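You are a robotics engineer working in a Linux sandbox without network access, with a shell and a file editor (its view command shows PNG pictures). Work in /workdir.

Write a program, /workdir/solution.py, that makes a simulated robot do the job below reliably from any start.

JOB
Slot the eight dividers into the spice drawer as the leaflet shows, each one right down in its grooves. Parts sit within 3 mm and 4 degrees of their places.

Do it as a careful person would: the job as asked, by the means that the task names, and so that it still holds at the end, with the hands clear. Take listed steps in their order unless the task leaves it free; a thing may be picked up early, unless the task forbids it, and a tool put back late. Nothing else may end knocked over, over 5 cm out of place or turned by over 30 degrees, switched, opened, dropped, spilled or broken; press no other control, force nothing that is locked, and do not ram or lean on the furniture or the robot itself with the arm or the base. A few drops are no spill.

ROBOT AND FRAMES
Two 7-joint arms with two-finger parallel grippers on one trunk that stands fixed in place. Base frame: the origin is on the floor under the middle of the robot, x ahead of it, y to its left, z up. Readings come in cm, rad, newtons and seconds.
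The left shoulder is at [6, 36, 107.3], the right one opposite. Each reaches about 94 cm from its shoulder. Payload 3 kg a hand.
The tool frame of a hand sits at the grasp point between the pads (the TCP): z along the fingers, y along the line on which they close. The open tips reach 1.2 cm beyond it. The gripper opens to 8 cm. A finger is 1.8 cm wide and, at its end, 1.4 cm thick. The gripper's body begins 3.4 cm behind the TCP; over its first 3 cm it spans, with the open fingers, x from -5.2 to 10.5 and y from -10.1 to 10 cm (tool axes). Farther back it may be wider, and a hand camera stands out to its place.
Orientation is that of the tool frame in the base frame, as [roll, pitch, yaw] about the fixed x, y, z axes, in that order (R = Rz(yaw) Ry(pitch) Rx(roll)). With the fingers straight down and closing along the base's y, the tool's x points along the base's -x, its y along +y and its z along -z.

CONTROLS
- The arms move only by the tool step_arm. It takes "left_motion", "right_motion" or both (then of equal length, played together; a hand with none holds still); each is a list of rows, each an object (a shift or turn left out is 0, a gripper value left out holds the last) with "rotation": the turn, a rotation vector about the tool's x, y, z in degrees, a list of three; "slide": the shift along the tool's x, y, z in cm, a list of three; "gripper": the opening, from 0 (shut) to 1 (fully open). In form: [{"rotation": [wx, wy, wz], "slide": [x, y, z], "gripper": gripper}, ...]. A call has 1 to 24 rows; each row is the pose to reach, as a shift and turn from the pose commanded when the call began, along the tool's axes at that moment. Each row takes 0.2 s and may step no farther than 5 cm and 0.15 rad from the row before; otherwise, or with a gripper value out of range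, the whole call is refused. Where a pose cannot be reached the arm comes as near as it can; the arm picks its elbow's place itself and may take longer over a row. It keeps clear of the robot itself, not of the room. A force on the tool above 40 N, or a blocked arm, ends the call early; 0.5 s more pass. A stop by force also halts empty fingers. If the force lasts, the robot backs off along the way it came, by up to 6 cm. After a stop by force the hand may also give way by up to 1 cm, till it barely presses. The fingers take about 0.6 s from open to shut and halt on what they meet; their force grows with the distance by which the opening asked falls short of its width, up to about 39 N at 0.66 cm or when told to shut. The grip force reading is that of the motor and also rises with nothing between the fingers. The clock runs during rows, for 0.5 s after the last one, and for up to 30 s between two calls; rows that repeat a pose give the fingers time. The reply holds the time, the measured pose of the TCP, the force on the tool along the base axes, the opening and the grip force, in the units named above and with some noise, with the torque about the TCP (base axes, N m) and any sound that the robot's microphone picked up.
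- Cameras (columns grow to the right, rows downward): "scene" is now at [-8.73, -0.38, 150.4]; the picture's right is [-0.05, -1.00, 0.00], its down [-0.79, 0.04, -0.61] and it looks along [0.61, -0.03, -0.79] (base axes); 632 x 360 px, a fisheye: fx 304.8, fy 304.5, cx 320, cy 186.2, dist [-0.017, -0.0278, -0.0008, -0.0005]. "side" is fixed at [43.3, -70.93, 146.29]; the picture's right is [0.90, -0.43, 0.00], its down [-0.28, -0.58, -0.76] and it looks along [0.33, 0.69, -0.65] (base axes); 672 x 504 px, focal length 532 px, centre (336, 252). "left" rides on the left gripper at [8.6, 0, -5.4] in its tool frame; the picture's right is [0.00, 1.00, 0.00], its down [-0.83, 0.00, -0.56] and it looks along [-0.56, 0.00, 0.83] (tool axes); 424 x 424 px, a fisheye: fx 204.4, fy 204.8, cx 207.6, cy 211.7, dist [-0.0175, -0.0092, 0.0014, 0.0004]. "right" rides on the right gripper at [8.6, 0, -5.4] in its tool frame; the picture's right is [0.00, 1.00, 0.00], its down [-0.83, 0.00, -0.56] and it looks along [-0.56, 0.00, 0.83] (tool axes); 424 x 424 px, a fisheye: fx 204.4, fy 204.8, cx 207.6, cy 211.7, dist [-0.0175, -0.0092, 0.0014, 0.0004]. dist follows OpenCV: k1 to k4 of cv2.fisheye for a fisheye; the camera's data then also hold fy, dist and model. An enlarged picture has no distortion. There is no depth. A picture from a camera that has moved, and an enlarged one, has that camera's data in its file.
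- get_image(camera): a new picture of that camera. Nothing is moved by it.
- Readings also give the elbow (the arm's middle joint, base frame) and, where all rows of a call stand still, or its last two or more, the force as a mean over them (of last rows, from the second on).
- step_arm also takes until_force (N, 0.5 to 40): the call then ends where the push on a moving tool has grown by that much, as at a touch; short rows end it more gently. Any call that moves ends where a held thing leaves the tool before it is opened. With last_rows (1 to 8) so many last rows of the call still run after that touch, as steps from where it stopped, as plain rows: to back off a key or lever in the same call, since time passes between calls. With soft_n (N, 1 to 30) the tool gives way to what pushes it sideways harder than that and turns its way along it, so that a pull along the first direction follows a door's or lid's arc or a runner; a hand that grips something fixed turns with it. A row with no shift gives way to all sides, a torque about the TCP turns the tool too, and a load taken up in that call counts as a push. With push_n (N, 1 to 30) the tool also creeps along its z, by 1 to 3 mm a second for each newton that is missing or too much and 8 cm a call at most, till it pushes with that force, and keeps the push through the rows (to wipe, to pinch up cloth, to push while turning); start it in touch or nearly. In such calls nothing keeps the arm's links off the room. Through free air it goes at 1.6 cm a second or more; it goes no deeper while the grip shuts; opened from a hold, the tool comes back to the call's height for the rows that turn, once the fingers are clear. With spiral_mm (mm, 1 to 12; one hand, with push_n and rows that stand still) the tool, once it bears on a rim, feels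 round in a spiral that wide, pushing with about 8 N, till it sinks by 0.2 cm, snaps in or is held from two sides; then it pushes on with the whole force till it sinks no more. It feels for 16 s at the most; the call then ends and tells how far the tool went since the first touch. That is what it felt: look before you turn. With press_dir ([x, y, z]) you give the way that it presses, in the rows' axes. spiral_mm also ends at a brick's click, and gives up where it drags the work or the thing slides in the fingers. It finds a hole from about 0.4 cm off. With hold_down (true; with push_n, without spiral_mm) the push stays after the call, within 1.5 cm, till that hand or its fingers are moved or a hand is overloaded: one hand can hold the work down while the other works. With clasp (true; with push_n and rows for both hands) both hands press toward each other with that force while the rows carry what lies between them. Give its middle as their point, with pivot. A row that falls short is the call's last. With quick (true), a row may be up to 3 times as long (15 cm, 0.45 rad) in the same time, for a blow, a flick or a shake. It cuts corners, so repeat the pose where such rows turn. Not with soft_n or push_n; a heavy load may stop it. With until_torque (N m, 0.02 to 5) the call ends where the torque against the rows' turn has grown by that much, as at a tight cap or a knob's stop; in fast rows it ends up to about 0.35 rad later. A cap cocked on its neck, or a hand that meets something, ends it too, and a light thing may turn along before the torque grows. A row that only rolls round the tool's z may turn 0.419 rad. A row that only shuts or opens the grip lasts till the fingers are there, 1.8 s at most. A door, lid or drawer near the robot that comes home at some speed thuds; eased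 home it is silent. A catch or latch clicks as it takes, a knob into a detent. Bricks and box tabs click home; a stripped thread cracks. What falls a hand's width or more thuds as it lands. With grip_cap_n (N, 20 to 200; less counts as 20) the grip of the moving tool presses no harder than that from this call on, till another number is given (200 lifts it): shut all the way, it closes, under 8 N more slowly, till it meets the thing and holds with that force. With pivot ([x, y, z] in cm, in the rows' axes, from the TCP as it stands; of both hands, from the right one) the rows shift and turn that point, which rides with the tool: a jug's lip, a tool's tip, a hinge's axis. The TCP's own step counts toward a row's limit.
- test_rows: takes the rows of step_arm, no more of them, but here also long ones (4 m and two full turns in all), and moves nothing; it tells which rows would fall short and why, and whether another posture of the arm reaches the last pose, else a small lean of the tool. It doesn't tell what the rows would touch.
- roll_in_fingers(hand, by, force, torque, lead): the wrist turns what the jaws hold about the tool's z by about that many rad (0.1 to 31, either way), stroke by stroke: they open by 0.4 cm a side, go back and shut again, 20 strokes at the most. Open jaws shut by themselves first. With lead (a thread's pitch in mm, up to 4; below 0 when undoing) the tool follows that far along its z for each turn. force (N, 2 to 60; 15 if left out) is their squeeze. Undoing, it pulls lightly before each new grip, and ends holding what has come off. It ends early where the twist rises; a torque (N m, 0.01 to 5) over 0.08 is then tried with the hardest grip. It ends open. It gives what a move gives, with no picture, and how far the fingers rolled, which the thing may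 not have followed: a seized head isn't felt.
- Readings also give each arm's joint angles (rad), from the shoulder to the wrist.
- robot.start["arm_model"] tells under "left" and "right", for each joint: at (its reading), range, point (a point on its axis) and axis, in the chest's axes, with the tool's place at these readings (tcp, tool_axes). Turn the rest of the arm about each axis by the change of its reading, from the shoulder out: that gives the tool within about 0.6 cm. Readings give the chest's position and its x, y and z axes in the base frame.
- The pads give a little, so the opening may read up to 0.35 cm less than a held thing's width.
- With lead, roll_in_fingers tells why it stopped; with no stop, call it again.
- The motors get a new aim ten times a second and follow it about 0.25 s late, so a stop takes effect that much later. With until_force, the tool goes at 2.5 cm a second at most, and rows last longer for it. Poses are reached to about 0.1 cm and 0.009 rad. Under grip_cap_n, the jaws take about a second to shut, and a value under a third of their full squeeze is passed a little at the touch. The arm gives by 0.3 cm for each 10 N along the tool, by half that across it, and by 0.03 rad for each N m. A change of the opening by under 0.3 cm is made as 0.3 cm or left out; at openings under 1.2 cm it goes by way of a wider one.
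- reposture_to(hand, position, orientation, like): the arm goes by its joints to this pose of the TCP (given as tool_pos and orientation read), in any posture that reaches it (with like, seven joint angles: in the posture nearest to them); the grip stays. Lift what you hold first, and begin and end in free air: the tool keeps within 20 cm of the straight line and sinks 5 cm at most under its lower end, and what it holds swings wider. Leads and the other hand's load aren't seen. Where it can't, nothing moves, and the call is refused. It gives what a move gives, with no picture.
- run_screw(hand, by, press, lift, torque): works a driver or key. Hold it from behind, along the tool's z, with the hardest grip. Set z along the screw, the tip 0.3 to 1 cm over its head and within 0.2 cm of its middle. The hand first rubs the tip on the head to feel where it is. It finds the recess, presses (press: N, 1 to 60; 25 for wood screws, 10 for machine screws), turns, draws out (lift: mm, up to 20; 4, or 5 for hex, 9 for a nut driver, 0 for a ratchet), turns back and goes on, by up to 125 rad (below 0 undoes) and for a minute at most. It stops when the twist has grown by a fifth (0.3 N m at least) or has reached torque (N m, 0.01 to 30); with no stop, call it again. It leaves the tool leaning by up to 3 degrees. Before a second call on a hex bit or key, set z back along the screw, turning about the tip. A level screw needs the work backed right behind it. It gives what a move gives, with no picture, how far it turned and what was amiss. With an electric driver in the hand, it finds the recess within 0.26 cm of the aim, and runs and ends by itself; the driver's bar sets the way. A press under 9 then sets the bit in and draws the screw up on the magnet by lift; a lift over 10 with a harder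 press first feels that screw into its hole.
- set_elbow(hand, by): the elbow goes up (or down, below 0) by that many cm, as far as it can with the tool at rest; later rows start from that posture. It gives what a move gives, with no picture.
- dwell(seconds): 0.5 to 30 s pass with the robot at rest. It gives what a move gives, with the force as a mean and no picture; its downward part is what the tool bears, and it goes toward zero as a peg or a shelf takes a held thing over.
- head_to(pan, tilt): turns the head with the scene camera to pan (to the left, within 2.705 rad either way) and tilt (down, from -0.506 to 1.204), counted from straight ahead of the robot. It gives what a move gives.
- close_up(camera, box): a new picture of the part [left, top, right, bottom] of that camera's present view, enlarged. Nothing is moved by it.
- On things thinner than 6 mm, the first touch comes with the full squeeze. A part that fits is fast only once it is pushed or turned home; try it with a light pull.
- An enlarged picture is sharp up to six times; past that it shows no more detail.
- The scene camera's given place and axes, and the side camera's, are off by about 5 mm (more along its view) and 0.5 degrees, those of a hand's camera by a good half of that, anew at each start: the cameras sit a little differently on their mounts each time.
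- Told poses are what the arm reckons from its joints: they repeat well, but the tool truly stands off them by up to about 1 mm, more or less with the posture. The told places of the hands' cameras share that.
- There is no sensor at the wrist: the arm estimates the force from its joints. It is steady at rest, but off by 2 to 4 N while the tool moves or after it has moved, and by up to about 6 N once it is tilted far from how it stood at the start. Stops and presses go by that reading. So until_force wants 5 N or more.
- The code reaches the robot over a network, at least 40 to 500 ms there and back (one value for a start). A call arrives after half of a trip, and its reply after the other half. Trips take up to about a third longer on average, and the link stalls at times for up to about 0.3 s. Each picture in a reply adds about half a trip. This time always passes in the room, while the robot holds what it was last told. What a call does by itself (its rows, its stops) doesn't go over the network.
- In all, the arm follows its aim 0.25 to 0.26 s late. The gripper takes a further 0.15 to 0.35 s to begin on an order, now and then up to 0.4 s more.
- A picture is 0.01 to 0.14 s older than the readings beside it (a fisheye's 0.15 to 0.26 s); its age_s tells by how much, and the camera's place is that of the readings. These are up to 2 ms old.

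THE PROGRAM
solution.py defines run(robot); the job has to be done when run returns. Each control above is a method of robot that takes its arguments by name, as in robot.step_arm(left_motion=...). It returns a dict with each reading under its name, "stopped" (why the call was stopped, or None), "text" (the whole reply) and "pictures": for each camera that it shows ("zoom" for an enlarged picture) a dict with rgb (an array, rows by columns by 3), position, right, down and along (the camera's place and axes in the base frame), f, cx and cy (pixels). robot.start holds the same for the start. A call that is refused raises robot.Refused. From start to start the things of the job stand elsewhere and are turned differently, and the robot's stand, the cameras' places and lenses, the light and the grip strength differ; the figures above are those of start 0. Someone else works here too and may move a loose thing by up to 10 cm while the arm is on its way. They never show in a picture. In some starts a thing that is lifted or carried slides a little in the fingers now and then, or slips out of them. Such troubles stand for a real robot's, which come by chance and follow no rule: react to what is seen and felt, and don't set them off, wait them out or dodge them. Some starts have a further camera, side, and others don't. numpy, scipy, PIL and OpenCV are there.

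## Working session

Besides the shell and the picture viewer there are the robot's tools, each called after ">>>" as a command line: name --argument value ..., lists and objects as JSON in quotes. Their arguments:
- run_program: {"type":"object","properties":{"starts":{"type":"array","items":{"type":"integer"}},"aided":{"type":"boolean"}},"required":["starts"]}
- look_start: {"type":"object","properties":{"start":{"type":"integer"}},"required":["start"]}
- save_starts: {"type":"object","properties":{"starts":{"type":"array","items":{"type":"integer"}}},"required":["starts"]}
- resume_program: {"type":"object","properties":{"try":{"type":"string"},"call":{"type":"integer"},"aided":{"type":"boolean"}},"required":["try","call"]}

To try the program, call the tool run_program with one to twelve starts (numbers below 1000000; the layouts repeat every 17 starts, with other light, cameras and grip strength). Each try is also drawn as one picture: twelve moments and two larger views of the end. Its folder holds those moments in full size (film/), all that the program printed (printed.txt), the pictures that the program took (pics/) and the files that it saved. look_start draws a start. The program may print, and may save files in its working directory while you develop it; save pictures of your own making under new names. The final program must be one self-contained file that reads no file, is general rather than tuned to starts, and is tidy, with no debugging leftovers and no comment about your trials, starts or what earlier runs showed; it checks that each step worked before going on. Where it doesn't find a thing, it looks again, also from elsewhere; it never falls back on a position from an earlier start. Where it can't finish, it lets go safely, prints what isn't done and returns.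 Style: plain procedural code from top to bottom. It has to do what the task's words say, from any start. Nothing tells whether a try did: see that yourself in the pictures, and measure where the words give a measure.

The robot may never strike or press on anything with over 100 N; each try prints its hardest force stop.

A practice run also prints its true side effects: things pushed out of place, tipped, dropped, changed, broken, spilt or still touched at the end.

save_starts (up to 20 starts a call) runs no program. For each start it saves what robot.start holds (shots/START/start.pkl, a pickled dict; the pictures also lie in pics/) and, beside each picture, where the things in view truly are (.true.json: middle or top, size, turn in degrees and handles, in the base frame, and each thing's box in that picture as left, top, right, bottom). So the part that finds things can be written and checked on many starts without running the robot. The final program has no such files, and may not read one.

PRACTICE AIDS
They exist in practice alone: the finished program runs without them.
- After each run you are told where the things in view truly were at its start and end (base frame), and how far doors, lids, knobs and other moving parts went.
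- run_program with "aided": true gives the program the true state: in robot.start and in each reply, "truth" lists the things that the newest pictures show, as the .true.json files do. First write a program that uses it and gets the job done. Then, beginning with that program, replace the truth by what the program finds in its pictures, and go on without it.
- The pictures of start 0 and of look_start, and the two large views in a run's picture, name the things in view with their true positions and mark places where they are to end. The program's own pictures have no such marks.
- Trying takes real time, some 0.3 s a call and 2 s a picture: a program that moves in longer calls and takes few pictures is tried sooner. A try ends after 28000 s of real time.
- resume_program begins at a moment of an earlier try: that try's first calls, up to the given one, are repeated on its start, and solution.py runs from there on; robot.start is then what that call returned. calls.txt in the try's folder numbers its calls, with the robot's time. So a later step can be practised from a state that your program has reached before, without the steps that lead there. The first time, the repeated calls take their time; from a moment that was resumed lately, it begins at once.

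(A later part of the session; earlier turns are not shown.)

>>> run_program --starts '[0,1,2,3,4,5,6,7,8]'

```text
start 0: the program ran to its end; ended at 5 s after 8 calls; force stops 0; side effects: none; picture: runs/003_start0/film.png
truly, at the start (base frame, cm): spice drawer middle [79.1, 6.0, 77.4], turned -97.0 degrees; long divider middle [83.2, 47.1, 77.4], turned 3.0 degrees; long divider middle [83.6, 38.1, 77.4], turned 3.0 degrees; cross divider middle [70.0, -23.4, 77.4], turned 26.0 degrees; cross divider middle [72.0, -27.5, 77.4], turned 26.0 degrees; cross divider middle [74.0, -31.5, 77.4], turned 26.0 degrees; cross divider middle [75.9, -35.6, 77.4], turned 26.0 degrees; short divider middle [83.4, 42.6, 77.4], turned 3.0 degrees; short divider middle [83.8, 33.6, 77.4], turned 3.0 degrees; strip stand middle [83.5, 40.4, 75.2], turned -87.0 degrees; strip stand middle [73.0, -29.5, 75.2], turned -64.0 degrees
truly, at the end (base frame, cm): spice drawer middle [79.1, 6.0, 77.4], turned -97.0 degrees; long divider middle [83.2, 47.1, 77.4], turned 3.0 degrees; long divider middle [83.6, 38.1, 77.4], turned 3.0 degrees; cross divider middle [70.0, -23.4, 77.4], turned 26.0 degrees; cross divider middle [72.0, -27.5, 77.4], turned 26.0 degrees; cross divider middle [74.0, -31.5, 77.4], turned 26.0 degrees; cross divider middle [75.9, -35.6, 77.4], turned 26.0 degrees; short divider middle [83.4, 42.6, 77.4], turned 3.0 degrees; short divider middle [83.8, 33.6, 77.4], turned 3.0 degrees
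time: 4.6
left_tool_pos: [49.99, 48.01, 112.0]
left_orientation: [-3.142, 0.0, 3.141]
left_force: [-0.5, -0.9, -1.5]
left_moment: [0.01, -0.25, -0.02]
left_gripper_width: 7.99
left_finger_force: 0.0
left_joint angles: [-0.119, -0.314, -0.134, 2.278, -0.045, 1.176, -0.23]
left_elbow: [3.9, 36.89, 139.87]
right_tool_pos: [50.04, -48.0, 111.99]
right_orientation: [-3.142, 0.0, 3.141]
right_force: [1.1, 1.1, -0.5]
right_moment: [-0.12, 0.05, 0.02]
right_gripper_width: 7.99
right_finger_force: 0.1
right_joint angles: [-0.024, -0.318, -0.22, 2.276, -0.073, 1.176, -0.204]
right_elbow: [3.7, -37.71, 139.81]
chest position: [0.0, -0.01, 107.29]
chest axes: [[1.0, 0.0, 0.0], [0.0, 1.0, 0.0], [0.0, 0.0, 1.0]]
head pan, tilt: [0.0, 0.621] dict_keys([])

start 1: the program ran to its end; ended at 5 s after 8 calls; force stops 0; side effects: none; picture: runs/003_start1/film.png
truly, at the start (base frame, cm): spice drawer middle [79.3, 7.4, 77.4], turned -93.0 degrees; long divider middle [81.3, 45.6, 77.4], turned 2.0 degrees; long divider middle [81.6, 36.6, 77.4], turned 2.0 degrees; cross divider middle [71.7, -22.9, 77.4], turned 32.0 degrees; cross divider middle [74.2, -26.7, 77.4], turned 32.0 degrees; cross divider middle [76.6, -30.5, 77.4], turned 32.0 degrees; cross divider middle [79.0, -34.3, 77.4], turned 32.0 degrees; short divider middle [81.4, 41.1, 77.4], turned 2.0 degrees; short divider middle [81.7, 32.1, 77.4], turned 2.0 degrees; strip stand middle [75.4, -28.6, 75.2], turned -58.0 degrees; strip stand middle [81.5, 38.8, 75.2], turned -88.0 degrees
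truly, at the end (base frame, cm): spice drawer middle [79.3, 7.4, 77.4], turned -93.0 degrees; long divider middle [81.3, 45.6, 77.4], turned 2.0 degrees; long divider middle [81.6, 36.6, 77.4], turned 2.0 degrees; cross divider middle [71.7, -22.9, 77.4], turned 32.0 degrees; cross divider middle [74.2, -26.7, 77.4], turned 32.0 degrees; cross divider middle [76.6, -30.5, 77.4], turned 32.0 degrees; cross divider middle [79.0, -34.3, 77.4], turned 32.0 degrees; short divider middle [81.4, 41.1, 77.4], turned 2.0 degrees; short divider middle [81.7, 32.1, 77.4], turned 2.0 degrees
time: 4.5
left_tool_pos: [49.96, 47.92, 112.02]
left_orientation: [-3.142, 0.0, 3.141]
left_force: [0.2, -0.9, 1.0]
left_moment: [-0.01, 0.01, -0.1]
left_gripper_width: 7.99
left_finger_force: 0.0
left_joint angles: [-0.089, -0.318, -0.161, 2.279, -0.054, 1.176, -0.22]
left_elbow: [3.8, 37.11, 139.89]
right_tool_pos: [49.92, -47.97, 111.96]
right_orientation: [-3.141, 0.0, -3.141]
right_force: [-1.9, 1.7, -1.3]
right_moment: [-0.39, -0.15, 0.11]
right_gripper_width: 7.99
right_finger_force: 0.1
right_joint angles: [0.003, -0.323, -0.244, 2.279, -0.084, 1.178, -0.195]
right_elbow: [3.61, -38.01, 139.78]
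chest position: [-0.01, -0.01, 107.29]
chest axes: [[1.0, 0.0, 0.0], [0.0, 1.0, 0.0], [0.0, 0.0, 1.0]]
head pan, tilt: [-0.002, 0.621] dict_keys([])

start 2: the program ran to its end; ended at 5 s after 8 calls; force stops 0; side effects: none; picture: runs/003_start2/film.png
truly, at the start (base frame, cm): spice drawer middle [75.1, 10.9, 77.4], turned 92.0 degrees; long divider middle [74.7, 50.0, 77.4], turned -1.0 degrees; long divider middle [74.5, 41.0, 77.4], turned -1.0 degrees; cross divider middle [83.6, -16.1, 77.4], turned 13.0 degrees; cross divider middle [84.6, -20.5, 77.4], turned 13.0 degrees; cross divider middle [85.6, -24.9, 77.4], turned 13.0 degrees; cross divider middle [86.6, -29.3, 77.4], turned 13.0 degrees; short divider middle [74.6, 45.5, 77.4], turned -1.0 degrees; short divider middle [74.5, 36.5, 77.4], turned -1.0 degrees; strip stand middle [85.1, -22.7, 75.2], turned -77.0 degrees; strip stand middle [74.6, 43.3, 75.2], turned -91.0 degrees
truly, at the end (base frame, cm): spice drawer middle [75.1, 10.9, 77.4], turned 92.0 degrees; long divider middle [74.7, 50.0, 77.4], turned -1.0 degrees; long divider middle [74.5, 41.0, 77.4], turned -1.0 degrees; cross divider middle [83.6, -16.1, 77.4], turned 13.0 degrees; cross divider middle [84.6, -20.5, 77.4], turned 13.0 degrees; cross divider middle [85.6, -24.9, 77.4], turned 13.0 degrees; cross divider middle [86.6, -29.3, 77.4], turned 13.0 degrees; short divider middle [74.6, 45.5, 77.4], turned -1.0 degrees; short divider middle [74.5, 36.5, 77.4], turned -1.0 degrees; strip stand middle [74.6, 43.3, 75.2], turned -91.0 degrees
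time: 4.6
left_tool_pos: [49.99, 47.97, 112.02]
left_orientation: [-3.14, -0.002, 3.14]
left_force: [-0.3, -0.6, -1.2]
left_moment: [0.06, -0.1, 0.02]
left_gripper_width: 8.0
left_finger_force: 0.1
left_joint angles: [-0.138, -0.312, -0.117, 2.276, -0.038, 1.176, -0.236]
left_elbow: [4.0, 36.7, 139.9]
right_tool_pos: [49.94, -47.93, 111.96]
right_orientation: [3.142, 0.0, -3.141]
right_force: [-2.5, 1.9, 2.0]
right_moment: [-0.03, -0.18, -0.22]
right_gripper_width: 8.0
right_finger_force: 0.0
right_joint angles: [-0.031, -0.319, -0.213, 2.279, -0.072, 1.176, -0.206]
right_elbow: [3.7, -37.69, 139.8]
chest position: [0.01, -0.0, 107.3]
chest axes: [[1.0, 0.0, 0.0], [0.0, 1.0, 0.0], [0.0, 0.0, 1.0]]
head pan, tilt: [0.0, 0.621] dict_keys([])

start 3: the program ran to its end; ended at 5 s after 8 calls; force stops 0; side effects: none; picture: runs/003_start3/film.png
truly, at the start (base frame, cm): spice drawer middle [75.1, 6.3, 77.4], turned -90.0 degrees; long divider middle [78.2, 47.9, 77.4], turned -11.0 degrees; long divider middle [76.5, 39.1, 77.4], turned -11.0 degrees; cross divider middle [75.9, -20.1, 77.4], turned -10.0 degrees; cross divider middle [75.2, -24.6, 77.4], turned -10.0 degrees; cross divider middle [74.4, -29.0, 77.4], turned -10.0 degrees; cross divider middle [73.7, -33.4, 77.4], turned -10.0 degrees; short divider middle [77.4, 43.5, 77.4], turned -11.0 degrees; short divider middle [75.7, 34.7, 77.4], turned -11.0 degrees; strip stand middle [74.8, -26.8, 75.2], turned -100.0 degrees
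truly, at the end (base frame, cm): spice drawer middle [75.1, 6.3, 77.4], turned -90.0 degrees; long divider middle [78.2, 47.9, 77.4], turned -11.0 degrees; long divider middle [76.5, 39.1, 77.4], turned -11.0 degrees; cross divider middle [75.9, -20.1, 77.4], turned -10.0 degrees; cross divider middle [75.2, -24.6, 77.4], turned -10.0 degrees; cross divider middle [74.4, -29.0, 77.4], turned -10.0 degrees; cross divider middle [73.7, -33.4, 77.4], turned -10.0 degrees; short divider middle [77.4, 43.5, 77.4], turned -11.0 degrees; short divider middle [75.7, 34.7, 77.4], turned -11.0 degrees
time: 4.6
left_tool_pos: [50.0, 48.02, 112.0]
left_orientation: [3.142, 0.0, -3.142]
left_force: [-0.8, 0.3, 0.7]
left_moment: [-0.09, -0.44, 0.05]
left_gripper_width: 8.0
left_finger_force: 0.0
left_joint angles: [-0.593, -0.325, 0.297, 2.276, 0.101, 1.18, -0.349]
left_elbow: [5.22, 32.5, 139.8]
right_tool_pos: [49.94, -48.0, 112.0]
right_orientation: [3.14, -0.002, -3.14]
right_force: [0.5, 1.7, 0.2]
right_moment: [-0.17, 0.16, -0.15]
right_gripper_width: 8.0
right_finger_force: 0.1
right_joint angles: [-0.059, -0.318, -0.188, 2.278, -0.063, 1.178, -0.216]
right_elbow: [3.7, -37.39, 139.9]
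chest position: [-0.01, 0.02, 107.3]
chest axes: [[1.0, 0.0, 0.0], [0.0, 1.0, 0.0], [0.0, 0.0, 1.0]]
head pan, tilt: [0.0, 0.621] dict_keys([])

start 4: the program ran to its end; ended at 6 s after 8 calls; force stops 0; side effects: none; picture: runs/003_start4/film.png
truly, at the start (base frame, cm): spice drawer middle [74.0, 3.4, 77.4], turned -87.0 degrees; long divider middle [85.2, 42.3, 77.4], turned 3.0 degrees; long divider middle [85.7, 33.3, 77.4], turned 3.0 degrees; cross divider middle [82.6, -28.0, 77.4], turned 24.0 degrees; cross divider middle [84.5, -32.1, 77.4], turned 24.0 degrees; cross divider middle [86.3, -36.2, 77.4], turned 24.0 degrees; cross divider middle [88.1, -40.3, 77.4], turned 24.0 degrees; short divider middle [85.4, 37.8, 77.4], turned 3.0 degrees; short divider middle [85.9, 28.8, 77.4], turned 3.0 degrees; strip stand middle [85.4, -34.1, 75.2], turned -66.0 degrees; strip stand middle [85.5, 35.6, 75.2], turned -87.0 degrees
truly, at the end (base frame, cm): spice drawer middle [74.0, 3.4, 77.4], turned -87.0 degrees; long divider middle [85.2, 42.3, 77.4], turned 3.0 degrees; long divider middle [85.7, 33.3, 77.4], turned 3.0 degrees; cross divider middle [82.6, -28.0, 77.4], turned 24.0 degrees; cross divider middle [84.5, -32.1, 77.4], turned 24.0 degrees; cross divider middle [86.3, -36.2, 77.4], turned 24.0 degrees; cross divider middle [88.1, -40.3, 77.4], turned 24.0 degrees; short divider middle [85.4, 37.8, 77.4], turned 3.0 degrees; short divider middle [85.9, 28.8, 77.4], turned 3.0 degrees
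time: 4.6
left_tool_pos: [49.94, 47.97, 111.95]
left_orientation: [-3.14, -0.002, -3.14]
left_force: [-1.2, -1.0, 0.9]
left_moment: [0.21, -0.07, 0.07]
left_gripper_width: 8.0
left_finger_force: 0.0
left_joint angles: [-0.033, -0.319, -0.213, 2.279, -0.07, 1.176, -0.206]
left_elbow: [3.71, 37.7, 139.78]
right_tool_pos: [49.95, -47.99, 112.0]
right_orientation: [-3.141, -0.001, -3.141]
right_force: [0.9, 1.9, -0.5]
right_moment: [-0.14, 0.26, -0.06]
right_gripper_width: 8.0
right_finger_force: 0.1
right_joint angles: [-0.087, -0.316, -0.162, 2.278, -0.054, 1.178, -0.222]
right_elbow: [3.8, -37.09, 139.91]
chest position: [0.01, -0.0, 107.31]
chest axes: [[1.0, 0.0, 0.0], [0.0, 1.0, 0.0], [0.0, 0.0, 1.0]]
head pan, tilt: [0.0, 0.62] dict_keys([])

start 5: the program ran to its end; ended at 6 s after 8 calls; force stops 0; side effects: none; picture: runs/003_start5/film.png
truly, at the start (base frame, cm): spice drawer middle [75.6, 6.7, 77.4], turned -93.0 degrees; long divider middle [76.4, 45.9, 77.4], turned 15.0 degrees; long divider middle [78.8, 37.3, 77.4], turned 15.0 degrees; cross divider middle [85.5, -21.0, 77.4], turned -15.0 degrees; cross divider middle [84.4, -25.4, 77.4], turned -15.0 degrees; cross divider middle [83.3, -29.7, 77.4], turned -15.0 degrees; cross divider middle [82.1, -34.1, 77.4], turned -15.0 degrees; short divider middle [77.6, 41.6, 77.4], turned 15.0 degrees; short divider middle [79.9, 32.9, 77.4], turned 15.0 degrees; strip stand middle [78.2, 39.4, 75.2], turned -75.0 degrees
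truly, at the end (base frame, cm): spice drawer middle [75.6, 6.7, 77.4], turned -93.0 degrees; long divider middle [76.4, 45.9, 77.4], turned 15.0 degrees; long divider middle [78.8, 37.3, 77.4], turned 15.0 degrees; cross divider middle [85.5, -21.0, 77.4], turned -15.0 degrees; cross divider middle [84.4, -25.4, 77.4], turned -15.0 degrees; cross divider middle [83.3, -29.7, 77.4], turned -15.0 degrees; cross divider middle [82.1, -34.1, 77.4], turned -15.0 degrees; short divider middle [77.6, 41.6, 77.4], turned 15.0 degrees; short divider middle [79.9, 32.9, 77.4], turned 15.0 degrees
time: 4.8
left_tool_pos: [49.98, 47.97, 111.99]
left_orientation: [3.139, -0.003, 3.138]
left_force: [-0.9, -0.2, 0.0]
left_moment: [0.05, 0.03, -0.03]
left_gripper_width: 8.01
left_finger_force: 0.0
left_joint angles: [-0.093, -0.314, -0.157, 2.276, -0.054, 1.178, -0.223]
left_elbow: [3.89, 37.1, 139.91]
right_tool_pos: [49.99, -48.03, 111.97]
right_orientation: [3.142, 0.0, 3.141]
right_force: [0.5, 0.3, 1.2]
right_moment: [0.04, 0.18, 0.08]
right_gripper_width: 8.01
right_finger_force: 0.1
right_joint angles: [-0.07, -0.316, -0.18, 2.278, -0.059, 1.175, -0.218]
right_elbow: [3.81, -37.28, 139.89]
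chest position: [-0.0, -0.02, 107.3]
chest axes: [[1.0, 0.0, 0.0], [0.0, 1.0, 0.0], [0.0, 0.0, 1.0]]
head pan, tilt: [0.0, 0.621] dict_keys([])

start 6: the program ran to its end; ended at 6 s after 8 calls; force stops 0; side effects: none; picture: runs/003_start6/film.png
truly, at the start (base frame, cm): spice drawer middle [84.4, 1.6, 77.4], turned -80.0 degrees; long divider middle [80.8, 40.7, 77.4], turned -2.0 degrees; long divider middle [80.5, 31.7, 77.4], turned -2.0 degrees; cross divider middle [77.7, -25.7, 77.4], turned 9.0 degrees; cross divider middle [78.4, -30.2, 77.4], turned 9.0 degrees; cross divider middle [79.0, -34.6, 77.4], turned 9.0 degrees; cross divider middle [79.7, -39.1, 77.4], turned 9.0 degrees; short divider middle [80.6, 36.2, 77.4], turned -2.0 degrees; short divider middle [80.3, 27.2, 77.4], turned -2.0 degrees; strip stand middle [80.6, 34.0, 75.2], turned -92.0 degrees; strip stand middle [78.7, -32.4, 75.2], turned -81.0 degrees
truly, at the end (base frame, cm): spice drawer middle [84.4, 1.6, 77.4], turned -80.0 degrees; long divider middle [80.8, 40.7, 77.4], turned -2.0 degrees; long divider middle [80.5, 31.7, 77.4], turned -2.0 degrees; cross divider middle [77.7, -25.7, 77.4], turned 9.0 degrees; cross divider middle [78.4, -30.2, 77.4], turned 9.0 degrees; cross divider middle [79.0, -34.6, 77.4], turned 9.0 degrees; cross divider middle [79.7, -39.1, 77.4], turned 9.0 degrees; short divider middle [80.6, 36.2, 77.4], turned -2.0 degrees; short divider middle [80.3, 27.2, 77.4], turned -2.0 degrees
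time: 4.6
left_tool_pos: [50.0, 48.02, 111.98]
left_orientation: [-3.142, 0.0, 3.141]
left_force: [0.4, 1.0, -0.7]
left_moment: [-0.07, -0.04, 0.16]
left_gripper_width: 7.99
left_finger_force: 0.1
left_joint angles: [0.01, -0.321, -0.251, 2.276, -0.086, 1.178, -0.197]
left_elbow: [3.6, 38.1, 139.82]
right_tool_pos: [50.02, -48.04, 111.98]
right_orientation: [3.141, 0.0, 3.141]
right_force: [-0.9, 0.2, 0.1]
right_moment: [-0.14, -0.09, -0.11]
right_gripper_width: 7.99
right_finger_force: 0.1
right_joint angles: [-0.072, -0.316, -0.178, 2.278, -0.059, 1.175, -0.218]
right_elbow: [3.81, -37.32, 139.9]
chest position: [0.02, 0.02, 107.3]
chest axes: [[1.0, 0.0, 0.0], [0.0, 1.0, 0.0], [0.0, 0.0, 1.0]]
head pan, tilt: [-0.002, 0.62] dict_keys([])

start 7: the program ran to its end; ended at 10 s after 8 calls; force stops 0; side effects: none; picture: runs/003_start7/film.png
truly, at the start (base frame, cm): spice drawer middle [79.4, 7.1, 77.4], turned -78.0 degrees; long divider middle [80.3, 50.3, 77.4], turned -2.0 degrees; long divider middle [80.0, 41.3, 77.4], turned -2.0 degrees; cross divider middle [82.5, -22.4, 77.4], turned 5.0 degrees; cross divider middle [82.9, -26.8, 77.4], turned 5.0 degrees; cross divider middle [83.3, -31.3, 77.4], turned 5.0 degrees; cross divider middle [83.7, -35.8, 77.4], turned 5.0 degrees; short divider middle [80.2, 45.8, 77.4], turned -2.0 degrees; short divider middle [79.9, 36.8, 77.4], turned -2.0 degrees; strip stand middle [80.1, 43.5, 75.2], turned -92.0 degrees
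truly, at the end (base frame, cm): spice drawer middle [79.4, 7.1, 77.4], turned -78.0 degrees; long divider middle [80.3, 50.3, 77.4], turned -2.0 degrees; long divider middle [80.0, 41.3, 77.4], turned -2.0 degrees; cross divider middle [82.5, -22.4, 77.4], turned 5.0 degrees; cross divider middle [82.9, -26.8, 77.4], turned 5.0 degrees; cross divider middle [83.3, -31.3, 77.4], turned 5.0 degrees; cross divider middle [83.7, -35.8, 77.4], turned 5.0 degrees; short divider middle [80.2, 45.8, 77.4], turned -2.0 degrees; short divider middle [79.9, 36.8, 77.4], turned -2.0 degrees
time: 5.3
left_tool_pos: [49.99, 47.99, 111.94]
left_orientation: [3.141, 0.0, 3.141]
left_force: [-0.2, 0.8, -0.8]
left_moment: [-0.18, -0.2, -0.11]
left_gripper_width: 8.0
left_finger_force: 0.0
left_joint angles: [-0.087, -0.316, -0.162, 2.279, -0.054, 1.173, -0.22]
left_elbow: [3.8, 37.21, 139.91]
right_tool_pos: [49.98, -47.98, 112.02]
right_orientation: [-3.14, -0.002, -3.14]
right_force: [-0.7, 2.1, 2.0]
right_moment: [-0.22, -0.01, 0.05]
right_gripper_width: 8.0
right_finger_force: 0.0
right_joint angles: [-0.026, -0.319, -0.218, 2.278, -0.075, 1.178, -0.206]
right_elbow: [3.71, -37.7, 139.79]
chest position: [-0.0, 0.01, 107.29]
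chest axes: [[1.0, 0.0, 0.0], [0.0, 1.0, 0.0], [0.0, 0.0, 1.0]]
head pan, tilt: [0.002, 0.621] dict_keys([])

start 8: the program ran to its end; ended at 8 s after 8 calls; force stops 0; side effects: none; picture: runs/003_start8/film.png
truly, at the start (base frame, cm): spice drawer middle [73.9, 8.2, 77.4], turned -89.0 degrees; long divider middle [76.1, 49.9, 77.4], turned 3.0 degrees; long divider middle [76.5, 40.9, 77.4], turned 3.0 degrees; cross divider middle [75.8, -22.6, 77.4], turned 11.0 degrees; cross divider middle [76.7, -27.0, 77.4], turned 11.0 degrees; cross divider middle [77.6, -31.4, 77.4], turned 11.0 degrees; cross divider middle [78.4, -35.8, 77.4], turned 11.0 degrees; short divider middle [76.3, 45.4, 77.4], turned 3.0 degrees; short divider middle [76.7, 36.4, 77.4], turned 3.0 degrees; strip stand middle [76.4, 43.2, 75.2], turned -87.0 degrees; strip stand middle [77.1, -29.2, 75.2], turned -79.0 degrees
truly, at the end (base frame, cm): spice drawer middle [73.9, 8.2, 77.4], turned -89.0 degrees; long divider middle [76.1, 49.9, 77.4], turned 3.0 degrees; long divider middle [76.5, 40.9, 77.4], turned 3.0 degrees; cross divider middle [75.8, -22.6, 77.4], turned 11.0 degrees; cross divider middle [76.7, -27.0, 77.4], turned 11.0 degrees; cross divider middle [77.6, -31.4, 77.4], turned 11.0 degrees; cross divider middle [78.4, -35.8, 77.4], turned 11.0 degrees; short divider middle [76.3, 45.4, 77.4], turned 3.0 degrees; short divider middle [76.7, 36.4, 77.4], turned 3.0 degrees
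time: 5.0
left_tool_pos: [49.99, 47.98, 111.97]
left_orientation: [3.141, 0.0, 3.141]
left_force: [0.3, -1.9, -0.2]
left_moment: [0.33, -0.04, 0.09]
left_gripper_width: 8.0
left_finger_force: 0.0
left_joint angles: [-0.117, -0.314, -0.136, 2.279, -0.047, 1.175, -0.227]
left_elbow: [3.9, 36.91, 139.91]
right_tool_pos: [49.97, -47.99, 112.03]
right_orientation: [3.141, 0.0, -3.142]
right_force: [-2.5, 1.1, 0.3]
right_moment: [-0.19, -0.12, -0.07]
right_gripper_width: 8.0
right_finger_force: 0.1
right_joint angles: [0.066, -0.328, -0.302, 2.278, -0.103, 1.18, -0.18]
right_elbow: [3.49, -38.58, 139.81]
chest position: [-0.01, 0.03, 107.31]
chest axes: [[1.0, 0.0, 0.0], [0.0, 1.0, 0.0], [0.0, 0.0, 1.0]]
head pan, tilt: [0.0, 0.621] dict_keys([])
```

>>> run_program --starts '[9,10,11,12,13,14,15,16]'

```text
start 9: the program ran to its end; ended at 8 s after 8 calls; force stops 0; side effects: none; picture: runs/004_start9/film.png
truly, at the start (base frame, cm): spice drawer middle [77.7, 6.3, 77.4], turned -100.0 degrees; long divider middle [80.2, 50.6, 77.4], turned -1.0 degrees; long divider middle [79.9, 41.6, 77.4], turned -1.0 degrees; cross divider middle [78.4, -24.0, 77.4], turned -8.0 degrees; cross divider middle [77.8, -28.5, 77.4], turned -8.0 degrees; cross divider middle [77.2, -32.9, 77.4], turned -8.0 degrees; cross divider middle [76.5, -37.4, 77.4], turned -8.0 degrees; short divider middle [80.1, 46.1, 77.4], turned -1.0 degrees; short divider middle [79.8, 37.1, 77.4], turned -1.0 degrees; strip stand middle [80.0, 43.9, 75.2], turned -91.0 degrees; strip stand middle [77.5, -30.7, 75.2], turned -98.0 degrees
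truly, at the end (base frame, cm): spice drawer middle [77.7, 6.3, 77.4], turned -100.0 degrees; long divider middle [80.2, 50.6, 77.4], turned -1.0 degrees; long divider middle [79.9, 41.6, 77.4], turned -1.0 degrees; cross divider middle [78.4, -24.0, 77.4], turned -8.0 degrees; cross divider middle [77.8, -28.5, 77.4], turned -8.0 degrees; cross divider middle [77.2, -32.9, 77.4], turned -8.0 degrees; cross divider middle [76.5, -37.4, 77.4], turned -8.0 degrees; short divider middle [80.1, 46.1, 77.4], turned -1.0 degrees; short divider middle [79.8, 37.1, 77.4], turned -1.0 degrees
time: 4.8
left_tool_pos: [50.0, 48.0, 112.0]
left_orientation: [-3.141, 0.0, 3.14]
left_force: [-1.2, -0.5, 0.1]
left_moment: [-0.11, -0.11, -0.09]
left_gripper_width: 8.01
left_finger_force: 0.2
left_joint angles: [-0.098, -0.314, -0.154, 2.278, -0.051, 1.175, -0.225]
left_elbow: [3.89, 37.09, 139.91]
right_tool_pos: [49.98, -47.95, 112.0]
right_orientation: [-3.142, 0.0, 3.142]
right_force: [-1.1, 0.5, -0.6]
right_moment: [-0.21, -0.11, -0.16]
right_gripper_width: 8.01
right_finger_force: 0.0
right_joint angles: [-0.04, -0.318, -0.204, 2.278, -0.07, 1.176, -0.208]
right_elbow: [3.7, -37.6, 139.8]
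chest position: [0.01, -0.0, 107.31]
chest axes: [[1.0, 0.0, 0.0], [0.0, 1.0, 0.0], [0.0, 0.0, 1.0]]
head pan, tilt: [0.0, 0.618] dict_keys([])

start 10: the program ran to its end; ended at 5 s after 8 calls; force stops 0; side effects: none; picture: runs/004_start10/film.png
truly, at the start (base frame, cm): spice drawer middle [77.4, 3.8, 77.4], turned -86.0 degrees; long divider middle [76.8, 45.2, 77.4], turned 21.0 degrees; long divider middle [80.0, 36.8, 77.4], turned 21.0 degrees; cross divider middle [84.7, -27.6, 77.4], turned 0.0 degrees; cross divider middle [84.7, -32.1, 77.4], turned 0.0 degrees; cross divider middle [84.7, -36.6, 77.4], turned 0.0 degrees; cross divider middle [84.7, -41.1, 77.4], turned 0.0 degrees; short divider middle [78.4, 41.0, 77.4], turned 21.0 degrees; short divider middle [81.6, 32.6, 77.4], turned 21.0 degrees; strip stand middle [79.2, 38.9, 75.2], turned -69.0 degrees
truly, at the end (base frame, cm): spice drawer middle [77.4, 3.8, 77.4], turned -86.0 degrees; long divider middle [76.8, 45.2, 77.4], turned 21.0 degrees; long divider middle [80.0, 36.8, 77.4], turned 21.0 degrees; cross divider middle [84.7, -27.6, 77.4], turned 0.0 degrees; cross divider middle [84.7, -32.1, 77.4], turned 0.0 degrees; cross divider middle [84.7, -36.6, 77.4], turned 0.0 degrees; cross divider middle [84.7, -41.1, 77.4], turned 0.0 degrees; short divider middle [78.4, 41.0, 77.4], turned 21.0 degrees; short divider middle [81.6, 32.6, 77.4], turned 21.0 degrees
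time: 4.4
left_tool_pos: [50.0, 47.94, 111.99]
left_orientation: [-3.141, 0.0, -3.141]
left_force: [-0.6, 0.3, -2.5]
left_moment: [-0.07, -0.03, -0.1]
left_gripper_width: 8.0
left_finger_force: 0.0
left_joint angles: [-0.047, -0.318, -0.197, 2.278, -0.066, 1.178, -0.211]
left_elbow: [3.81, 37.49, 139.81]
right_tool_pos: [49.96, -48.01, 111.99]
right_orientation: [3.142, 0.0, 3.142]
right_force: [-0.1, 0.9, -1.1]
right_moment: [0.02, -0.24, 0.02]
right_gripper_width: 8.0
right_finger_force: 0.0
right_joint angles: [-0.552, -0.323, 0.26, 2.278, 0.089, 1.18, -0.339]
right_elbow: [5.01, -32.9, 139.8]
chest position: [0.01, -0.01, 107.32]
chest axes: [[1.0, 0.0, 0.0], [0.0, 1.0, 0.0], [0.0, 0.0, 1.0]]
head pan, tilt: [-0.002, 0.62] dict_keys([])

start 11: the program ran to its end; ended at 9 s after 8 calls; force stops 0; side effects: none; picture: runs/004_start11/film.png
truly, at the start (base frame, cm): spice drawer middle [74.5, -1.4, 77.4], turned -96.0 degrees; long divider middle [76.1, 40.5, 77.4], turned 12.0 degrees; long divider middle [78.0, 31.7, 77.4], turned 12.0 degrees; cross divider middle [69.4, -34.3, 77.4], turned 25.0 degrees; cross divider middle [71.3, -38.4, 77.4], turned 25.0 degrees; cross divider middle [73.2, -42.5, 77.4], turned 25.0 degrees; cross divider middle [75.2, -46.5, 77.4], turned 25.0 degrees; short divider middle [77.0, 36.1, 77.4], turned 12.0 degrees; short divider middle [79.0, 27.3, 77.4], turned 12.0 degrees; strip stand middle [72.3, -40.4, 75.2], turned -65.0 degrees
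truly, at the end (base frame, cm): spice drawer middle [74.5, -1.4, 77.4], turned -96.0 degrees; long divider middle [76.1, 40.5, 77.4], turned 12.0 degrees; long divider middle [78.0, 31.7, 77.4], turned 12.0 degrees; cross divider middle [69.4, -34.3, 77.4], turned 25.0 degrees; cross divider middle [71.3, -38.4, 77.4], turned 25.0 degrees; cross divider middle [73.2, -42.5, 77.4], turned 25.0 degrees; cross divider middle [75.2, -46.5, 77.4], turned 25.0 degrees; short divider middle [77.0, 36.1, 77.4], turned 12.0 degrees; short divider middle [79.0, 27.3, 77.4], turned 12.0 degrees; strip stand middle [72.3, -40.4, 75.2], turned -65.0 degrees
time: 5.3
left_tool_pos: [49.92, 47.98, 111.91]
left_orientation: [3.141, 0.002, -3.14]
left_force: [0.3, -2.4, -0.5]
left_moment: [0.18, -0.02, 0.0]
left_gripper_width: 8.0
left_finger_force: 0.2
left_joint angles: [0.075, -0.33, -0.309, 2.281, -0.106, 1.176, -0.178]
left_elbow: [3.39, 38.7, 139.7]
right_tool_pos: [49.97, -47.95, 111.99]
right_orientation: [3.141, 0.0, 3.142]
right_force: [2.6, 0.7, 0.9]
right_moment: [-0.2, 0.36, -0.12]
right_gripper_width: 8.0
right_finger_force: 0.2
right_joint angles: [-0.065, -0.318, -0.183, 2.279, -0.061, 1.176, -0.215]
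right_elbow: [3.81, -37.4, 139.91]
chest position: [0.0, 0.0, 107.29]
chest axes: [[1.0, 0.0, 0.0], [0.0, 1.0, 0.0], [0.0, 0.0, 1.0]]
head pan, tilt: [-0.002, 0.62] dict_keys([])

start 12: the program ran to its end; ended at 6 s after 8 calls; force stops 0; side effects: none; picture: runs/004_start12/film.png
truly, at the start (base frame, cm): spice drawer middle [79.7, 10.9, 77.4], turned -91.0 degrees; long divider middle [81.7, 49.0, 77.4], turned 11.0 degrees; long divider middle [83.5, 40.1, 77.4], turned 11.0 degrees; cross divider middle [82.3, -16.5, 77.4], turned -22.0 degrees; cross divider middle [80.7, -20.7, 77.4], turned -22.0 degrees; cross divider middle [79.0, -24.9, 77.4], turned -22.0 degrees; cross divider middle [77.3, -29.1, 77.4], turned -22.0 degrees; short divider middle [82.6, 44.6, 77.4], turned 11.0 degrees; short divider middle [84.3, 35.7, 77.4], turned 11.0 degrees; strip stand middle [83.0, 42.4, 75.2], turned -79.0 degrees
truly, at the end (base frame, cm): spice drawer middle [79.7, 10.9, 77.4], turned -91.0 degrees; long divider middle [81.7, 49.0, 77.4], turned 11.0 degrees; long divider middle [83.5, 40.1, 77.4], turned 11.0 degrees; cross divider middle [82.3, -16.5, 77.4], turned -22.0 degrees; cross divider middle [80.7, -20.7, 77.4], turned -22.0 degrees; cross divider middle [79.0, -24.9, 77.4], turned -22.0 degrees; cross divider middle [77.3, -29.1, 77.4], turned -22.0 degrees; short divider middle [82.6, 44.6, 77.4], turned 11.0 degrees; short divider middle [84.3, 35.7, 77.4], turned 11.0 degrees
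time: 5.4
left_tool_pos: [49.99, 48.02, 112.02]
left_orientation: [-3.141, 0.0, 3.141]
left_force: [0.2, -0.1, -0.7]
left_moment: [0.04, 0.03, -0.1]
left_gripper_width: 7.99
left_finger_force: 0.0
left_joint angles: [-0.061, -0.318, -0.187, 2.278, -0.063, 1.176, -0.215]
left_elbow: [3.79, 37.41, 139.9]
right_tool_pos: [50.02, -47.99, 112.02]
right_orientation: [-3.141, 0.0, 3.142]
right_force: [-0.1, -0.5, -0.8]
right_moment: [-0.03, -0.07, -0.2]
right_gripper_width: 7.99
right_finger_force: 0.1
right_joint angles: [-0.501, -0.318, 0.213, 2.276, 0.072, 1.176, -0.326]
right_elbow: [4.9, -33.39, 139.79]
chest position: [-0.02, 0.02, 107.3]
chest axes: [[1.0, 0.0, 0.0], [0.0, 1.0, 0.0], [0.0, 0.0, 1.0]]
head pan, tilt: [0.0, 0.618] dict_keys([])

start 13: the program ran to its end; ended at 7 s after 8 calls; force stops 0; side effects: none; picture: runs/004_start13/film.png
truly, at the start (base frame, cm): spice drawer middle [75.3, 3.3, 77.4], turned -97.0 degrees; long divider middle [70.1, 43.6, 77.4], turned 16.0 degrees; long divider middle [72.6, 35.0, 77.4], turned 16.0 degrees; cross divider middle [79.7, -26.5, 77.4], turned 10.0 degrees; cross divider middle [80.5, -30.9, 77.4], turned 10.0 degrees; cross divider middle [81.2, -35.4, 77.4], turned 10.0 degrees; cross divider middle [82.0, -39.8, 77.4], turned 10.0 degrees; short divider middle [71.4, 39.3, 77.4], turned 16.0 degrees; short divider middle [73.9, 30.6, 77.4], turned 16.0 degrees; strip stand middle [72.0, 37.1, 75.2], turned -74.0 degrees
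truly, at the end (base frame, cm): spice drawer middle [75.3, 3.3, 77.4], turned -97.0 degrees; long divider middle [70.1, 43.6, 77.4], turned 16.0 degrees; long divider middle [72.6, 35.0, 77.4], turned 16.0 degrees; cross divider middle [79.7, -26.5, 77.4], turned 10.0 degrees; cross divider middle [80.5, -30.9, 77.4], turned 10.0 degrees; cross divider middle [81.2, -35.4, 77.4], turned 10.0 degrees; cross divider middle [82.0, -39.8, 77.4], turned 10.0 degrees; short divider middle [71.4, 39.3, 77.4], turned 16.0 degrees; short divider middle [73.9, 30.6, 77.4], turned 16.0 degrees; strip stand middle [72.0, 37.1, 75.2], turned -74.0 degrees
time: 4.8
left_tool_pos: [49.99, 48.02, 111.96]
left_orientation: [3.141, -0.002, 3.14]
left_force: [-0.8, 1.4, 0.5]
left_moment: [-0.18, -0.22, 0.13]
left_gripper_width: 8.0
left_finger_force: 0.0
left_joint angles: [-0.108, -0.312, -0.143, 2.278, -0.047, 1.176, -0.229]
left_elbow: [3.89, 37.01, 139.89]
right_tool_pos: [49.93, -47.98, 112.04]
right_orientation: [3.141, 0.0, 3.14]
right_force: [-1.8, 1.5, -1.9]
right_moment: [-0.13, 0.06, 0.05]
right_gripper_width: 8.0
right_finger_force: 0.1
right_joint angles: [0.045, -0.326, -0.283, 2.278, -0.096, 1.18, -0.185]
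right_elbow: [3.49, -38.39, 139.8]
chest position: [0.01, 0.01, 107.28]
chest axes: [[1.0, 0.0, 0.0], [0.0, 1.0, 0.0], [0.0, 0.0, 1.0]]
head pan, tilt: [0.0, 0.62] dict_keys([])

start 14: the program ran to its end; ended at 7 s after 8 calls; force stops 0; side effects: none; picture: runs/004_start14/film.png
truly, at the start (base frame, cm): spice drawer middle [76.5, 2.6, 77.4], turned -84.0 degrees; long divider middle [71.2, 45.6, 77.4], turned 5.0 degrees; long divider middle [72.0, 36.6, 77.4], turned 5.0 degrees; cross divider middle [72.1, -26.9, 77.4], turned -24.0 degrees; cross divider middle [70.3, -31.1, 77.4], turned -24.0 degrees; cross divider middle [68.5, -35.2, 77.4], turned -24.0 degrees; cross divider middle [66.7, -39.3, 77.4], turned -24.0 degrees; short divider middle [71.6, 41.1, 77.4], turned 5.0 degrees; short divider middle [72.4, 32.1, 77.4], turned 5.0 degrees; strip stand middle [69.4, -33.1, 75.2], turned -114.0 degrees; strip stand middle [71.8, 38.9, 75.2], turned -85.0 degrees
truly, at the end (base frame, cm): spice drawer middle [76.5, 2.6, 77.4], turned -84.0 degrees; long divider middle [71.2, 45.6, 77.4], turned 5.0 degrees; long divider middle [72.0, 36.6, 77.4], turned 5.0 degrees; cross divider middle [72.1, -26.9, 77.4], turned -24.0 degrees; cross divider middle [70.3, -31.1, 77.4], turned -24.0 degrees; cross divider middle [68.5, -35.2, 77.4], turned -24.0 degrees; cross divider middle [66.7, -39.3, 77.4], turned -24.0 degrees; short divider middle [71.6, 41.1, 77.4], turned 5.0 degrees; short divider middle [72.4, 32.1, 77.4], turned 5.0 degrees; strip stand middle [71.8, 38.9, 75.2], turned -85.0 degrees; strip stand middle [69.4, -33.1, 75.2], turned -114.0 degrees
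time: 4.8
left_tool_pos: [50.02, 47.99, 112.01]
left_orientation: [3.142, 0.0, 3.142]
left_force: [-1.2, 0.7, -1.1]
left_moment: [-0.12, -0.17, 0.08]
left_gripper_width: 7.99
left_finger_force: 0.1
left_joint angles: [-0.068, -0.314, -0.18, 2.276, -0.061, 1.176, -0.216]
left_elbow: [3.79, 37.31, 139.89]
right_tool_pos: [50.01, -48.02, 112.01]
right_orientation: [-3.142, 0.0, 3.142]
right_force: [0.8, 1.0, 0.3]
right_moment: [-0.16, 0.3, 0.0]
right_gripper_width: 7.99
right_finger_force: 0.0
right_joint angles: [-0.08, -0.314, -0.169, 2.276, -0.056, 1.178, -0.22]
right_elbow: [3.79, -37.19, 139.91]
chest position: [0.01, -0.02, 107.3]
chest axes: [[1.0, 0.0, 0.0], [0.0, 1.0, 0.0], [0.0, 0.0, 1.0]]
head pan, tilt: [0.002, 0.621] dict_keys([])

start 15: the program ran to its end; ended at 6 s after 8 calls; force stops 0; side effects: none; picture: runs/004_start15/film.png
truly, at the start (base frame, cm): spice drawer middle [80.3, -5.1, 77.4], turned -169.0 degrees; long divider middle [77.8, 33.0, 77.4], turned 13.0 degrees; long divider middle [79.8, 24.2, 77.4], turned 13.0 degrees; cross divider middle [77.2, -33.3, 77.4], turned -19.0 degrees; cross divider middle [75.7, -37.5, 77.4], turned -19.0 degrees; cross divider middle [74.2, -41.7, 77.4], turned -19.0 degrees; cross divider middle [72.7, -46.0, 77.4], turned -19.0 degrees; short divider middle [78.8, 28.6, 77.4], turned 13.0 degrees; short divider middle [80.8, 19.8, 77.4], turned 13.0 degrees; strip stand middle [79.3, 26.4, 75.2], turned -77.0 degrees; strip stand middle [74.9, -39.6, 75.2], turned -109.0 degrees
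truly, at the end (base frame, cm): spice drawer middle [80.3, -5.1, 77.4], turned -169.0 degrees; long divider middle [77.8, 33.0, 77.4], turned 13.0 degrees; long divider middle [79.8, 24.2, 77.4], turned 13.0 degrees; cross divider middle [77.2, -33.3, 77.4], turned -19.0 degrees; cross divider middle [75.7, -37.5, 77.4], turned -19.0 degrees; cross divider middle [74.2, -41.7, 77.4], turned -19.0 degrees; cross divider middle [72.7, -46.0, 77.4], turned -19.0 degrees; short divider middle [78.8, 28.6, 77.4], turned 13.0 degrees; short divider middle [80.8, 19.8, 77.4], turned 13.0 degrees
time: 4.7
left_tool_pos: [49.96, 48.0, 111.99]
left_orientation: [3.141, 0.0, -3.141]
left_force: [-1.6, -0.4, -3.3]
left_moment: [-0.22, -0.11, 0.03]
left_gripper_width: 8.01
left_finger_force: 0.0
left_joint angles: [-0.093, -0.316, -0.159, 2.279, -0.052, 1.176, -0.223]
left_elbow: [3.79, 37.11, 139.9]
right_tool_pos: [49.94, -48.01, 111.95]
right_orientation: [-3.141, 0.0, 3.142]
right_force: [0.0, 1.8, 0.7]
right_moment: [0.01, 0.2, 0.02]
right_gripper_width: 8.01
right_finger_force: 0.0
right_joint angles: [-0.079, -0.318, -0.171, 2.279, -0.058, 1.175, -0.22]
right_elbow: [3.79, -37.19, 139.91]
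chest position: [0.0, 0.01, 107.28]
chest axes: [[1.0, 0.0, 0.0], [0.0, 1.0, 0.0], [0.0, 0.0, 1.0]]
head pan, tilt: [-0.002, 0.62] dict_keys([])

start 16: the program ran to its end; ended at 5 s after 8 calls; force stops 0; side effects: none; picture: runs/004_start16/film.png
truly, at the start (base frame, cm): spice drawer middle [75.5, 6.1, 77.4], turned -92.0 degrees; long divider middle [83.6, 45.0, 77.4], turned -2.0 degrees; long divider middle [83.4, 36.0, 77.4], turned -2.0 degrees; cross divider middle [67.4, -21.1, 77.4], turned -7.0 degrees; cross divider middle [66.9, -25.6, 77.4], turned -7.0 degrees; cross divider middle [66.4, -30.0, 77.4], turned -7.0 degrees; cross divider middle [65.9, -34.5, 77.4], turned -7.0 degrees; short divider middle [83.5, 40.5, 77.4], turned -2.0 degrees; short divider middle [83.2, 31.5, 77.4], turned -2.0 degrees; strip stand middle [66.6, -27.8, 75.2], turned -97.0 degrees
truly, at the end (base frame, cm): spice drawer middle [75.5, 6.1, 77.4], turned -92.0 degrees; long divider middle [83.6, 45.0, 77.4], turned -2.0 degrees; long divider middle [83.4, 36.0, 77.4], turned -2.0 degrees; cross divider middle [67.4, -21.1, 77.4], turned -7.0 degrees; cross divider middle [66.9, -25.6, 77.4], turned -7.0 degrees; cross divider middle [66.4, -30.0, 77.4], turned -7.0 degrees; cross divider middle [65.9, -34.5, 77.4], turned -7.0 degrees; short divider middle [83.5, 40.5, 77.4], turned -2.0 degrees; short divider middle [83.2, 31.5, 77.4], turned -2.0 degrees
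time: 4.5
left_tool_pos: [49.99, 47.98, 111.97]
left_orientation: [-3.141, 0.0, -3.142]
left_force: [-1.3, 3.6, 0.1]
left_moment: [-0.57, -0.17, -0.1]
left_gripper_width: 8.01
left_finger_force: 0.0
left_joint angles: [-0.579, -0.325, 0.286, 2.278, 0.098, 1.178, -0.346]
left_elbow: [5.1, 32.71, 139.79]
right_tool_pos: [49.95, -47.99, 111.96]
right_orientation: [3.142, -0.002, -3.141]
right_force: [-0.2, 0.3, 1.3]
right_moment: [-0.22, 0.14, 0.15]
right_gripper_width: 8.01
right_finger_force: 0.1
right_joint angles: [-0.059, -0.318, -0.188, 2.279, -0.063, 1.176, -0.215]
right_elbow: [3.7, -37.39, 139.89]
chest position: [0.01, -0.0, 107.31]
chest axes: [[1.0, 0.0, 0.0], [0.0, 1.0, 0.0], [0.0, 0.0, 1.0]]
head pan, tilt: [0.0, 0.62] dict_keys([])
```

```bash
cd /workdir; ls runs/003_start0/pics; python3 -c "
import cv2,glob,numpy as np
for k,name in ((2,'leaf'),(3,'lstand')):
    ims=[]
    for s in range(17):
        d=glob.glob(f'runs/00[34]_start{s}')[0]
        im=cv2.imread(f'{d}/pics/00{k}_zoom.png'); 
        im=cv2.resize(im,(380,380),interpolation=cv2.INTER_AREA) if k==2 else cv2.resize(im,(380,380),interpolation=cv2.INTER_AREA)
        if k==2: im=im[60:330]
        cv2.putText(im,str(s),(10,30),0,1,(0,0,255),2); ims.append(im)
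    while len(ims)<20: ims.append(ims[0]*0)
    cv2.imwrite(f'view/{name}.png',np.vstack([np.hstack(ims[i*5:i*5+5]) for i in range(4)]))
"
```

```text
000_left.json
000_left.png
000_right.json
000_right.png
000_scene.json
000_scene.png
000_side.json
000_side.png
003_scene.json
003_scene.png
004_zoom.json
004_zoom.png
005_zoom.json
005_zoom.png
006_zoom.json
006_zoom.png
007_zoom.json
007_zoom.png
008_zoom.json
008_zoom.png[ WARN:0@0.008] global loadsave.cpp:275 findDecoder imread_('runs/003_start0/pics/002_zoom.png'): can't open/read file: check file path/integrity
Traceback (most recent call last):
  File "<string>", line 8, in <module>
    im=cv2.resize(im,(380,380),interpolation=cv2.INTER_AREA) if k==2 else cv2.resize(im,(380,380),interpolation=cv2.INTER_AREA)
       ~~~~~~~~~~^^^^^^^^^^^^^^^^^^^^^^^^^^^^^^^^^^^^^^^^^^^
cv2.error: OpenCV(4.12.0) /io/opencv/modules/imgproc/src/resize.cpp:4208: error: (-215:Assertion failed) !ssize.empty() in function 'resize'
```

View /workdir/view/leaf.png

```text
The path /workdir/view/leaf.png does not exist. Please provide a valid path.
```

```bash
cd /workdir; python3 -c "
import cv2,glob,numpy as np
for k,name in ((4,'leaf'),(5,'lstand')):
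    ims=[]
    for s in range(17):
        d=glob.glob(f'runs/00[34]_start{s}')[0]
        im=cv2.imread(f'{d}/pics/00{k}_zoom.png'); 
        im=cv2.resize(im,(380,380),interpolation=cv2.INTER_AREA) 
        if k==4: im=im[50:330]
        else: im=im[40:340]
        cv2.putText(im,str(s),(10,30),0,1,(0,0,255),2); ims.append(im)
    while len(ims)<20: ims.append(ims[0]*0)
    cv2.imwrite(f'view/{name}.png',np.vstack([np.hstack(ims[i*5:i*5+5]) for i in range(4)]))
"
```

```text
[ WARN:0@0.113] global loadsave.cpp:275 findDecoder imread_('runs/003_start7/pics/004_zoom.png'): can't open/read file: check file path/integrity
Traceback (most recent call last):
  File "<string>", line 8, in <module>
    im=cv2.resize(im,(380,380),interpolation=cv2.INTER_AREA)
cv2.error: OpenCV(4.12.0) /io/opencv/modules/imgproc/src/resize.cpp:4208: error: (-215:Assertion failed) !ssize.empty() in function 'resize'
```

View /workdir/view/leaf.png

```text
The path /workdir/view/leaf.png does not exist. Please provide a valid path.
```

View /workdir/view/lstand.png

```text
The path /workdir/view/lstand.png does not exist. Please provide a valid path.
```

```bash
cd /workdir; ls runs/003_start7/pics; cat runs/003_start7/calls.txt; python3 -c "
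import cv2,glob,numpy as np
for k,name in ((0,'leaf'),(1,'lstand')):
    ims=[]
    for s in range(17):
        d=glob.glob(f'runs/00[34]_start{s}')[0]
        im=cv2.imread(sorted(glob.glob(f'{d}/pics/*_zoom.png'))[k]); 
        im=cv2.resize(im,(380,380),interpolation=cv2.INTER_AREA) 
        if k==0: im=im[50:330]
        else: im=im[40:340]
        im=im.copy()
        cv2.putText(im,str(s),(10,30),0,1,(0,0,255),2); ims.append(im)
    while len(ims)<20: ims.append(ims[0]*0)
    cv2.imwrite(f'view/{name}.png',np.vstack([np.hstack(ims[i*5:i*5+5]) for i in range(4)]))
"
```

```text
000_left.json
000_left.png
000_right.json
000_right.png
000_scene.json
000_scene.png
000_side.json
000_side.png
004_scene.json
004_scene.png
005_zoom.json
005_zoom.png
006_zoom.json
006_zoom.png
007_zoom.json
007_zoom.png
008_zoom.json
008_zoom.png
009_zoom.json
009_zoom.png
1 3.6 s step_arm
2 5.3 s head_to
3 5.8 s get_image
4 6.5 s close_up
5 7.3 s close_up
6 8.1 s close_up
7 8.8 s close_up
8 9.6 s close_up
```

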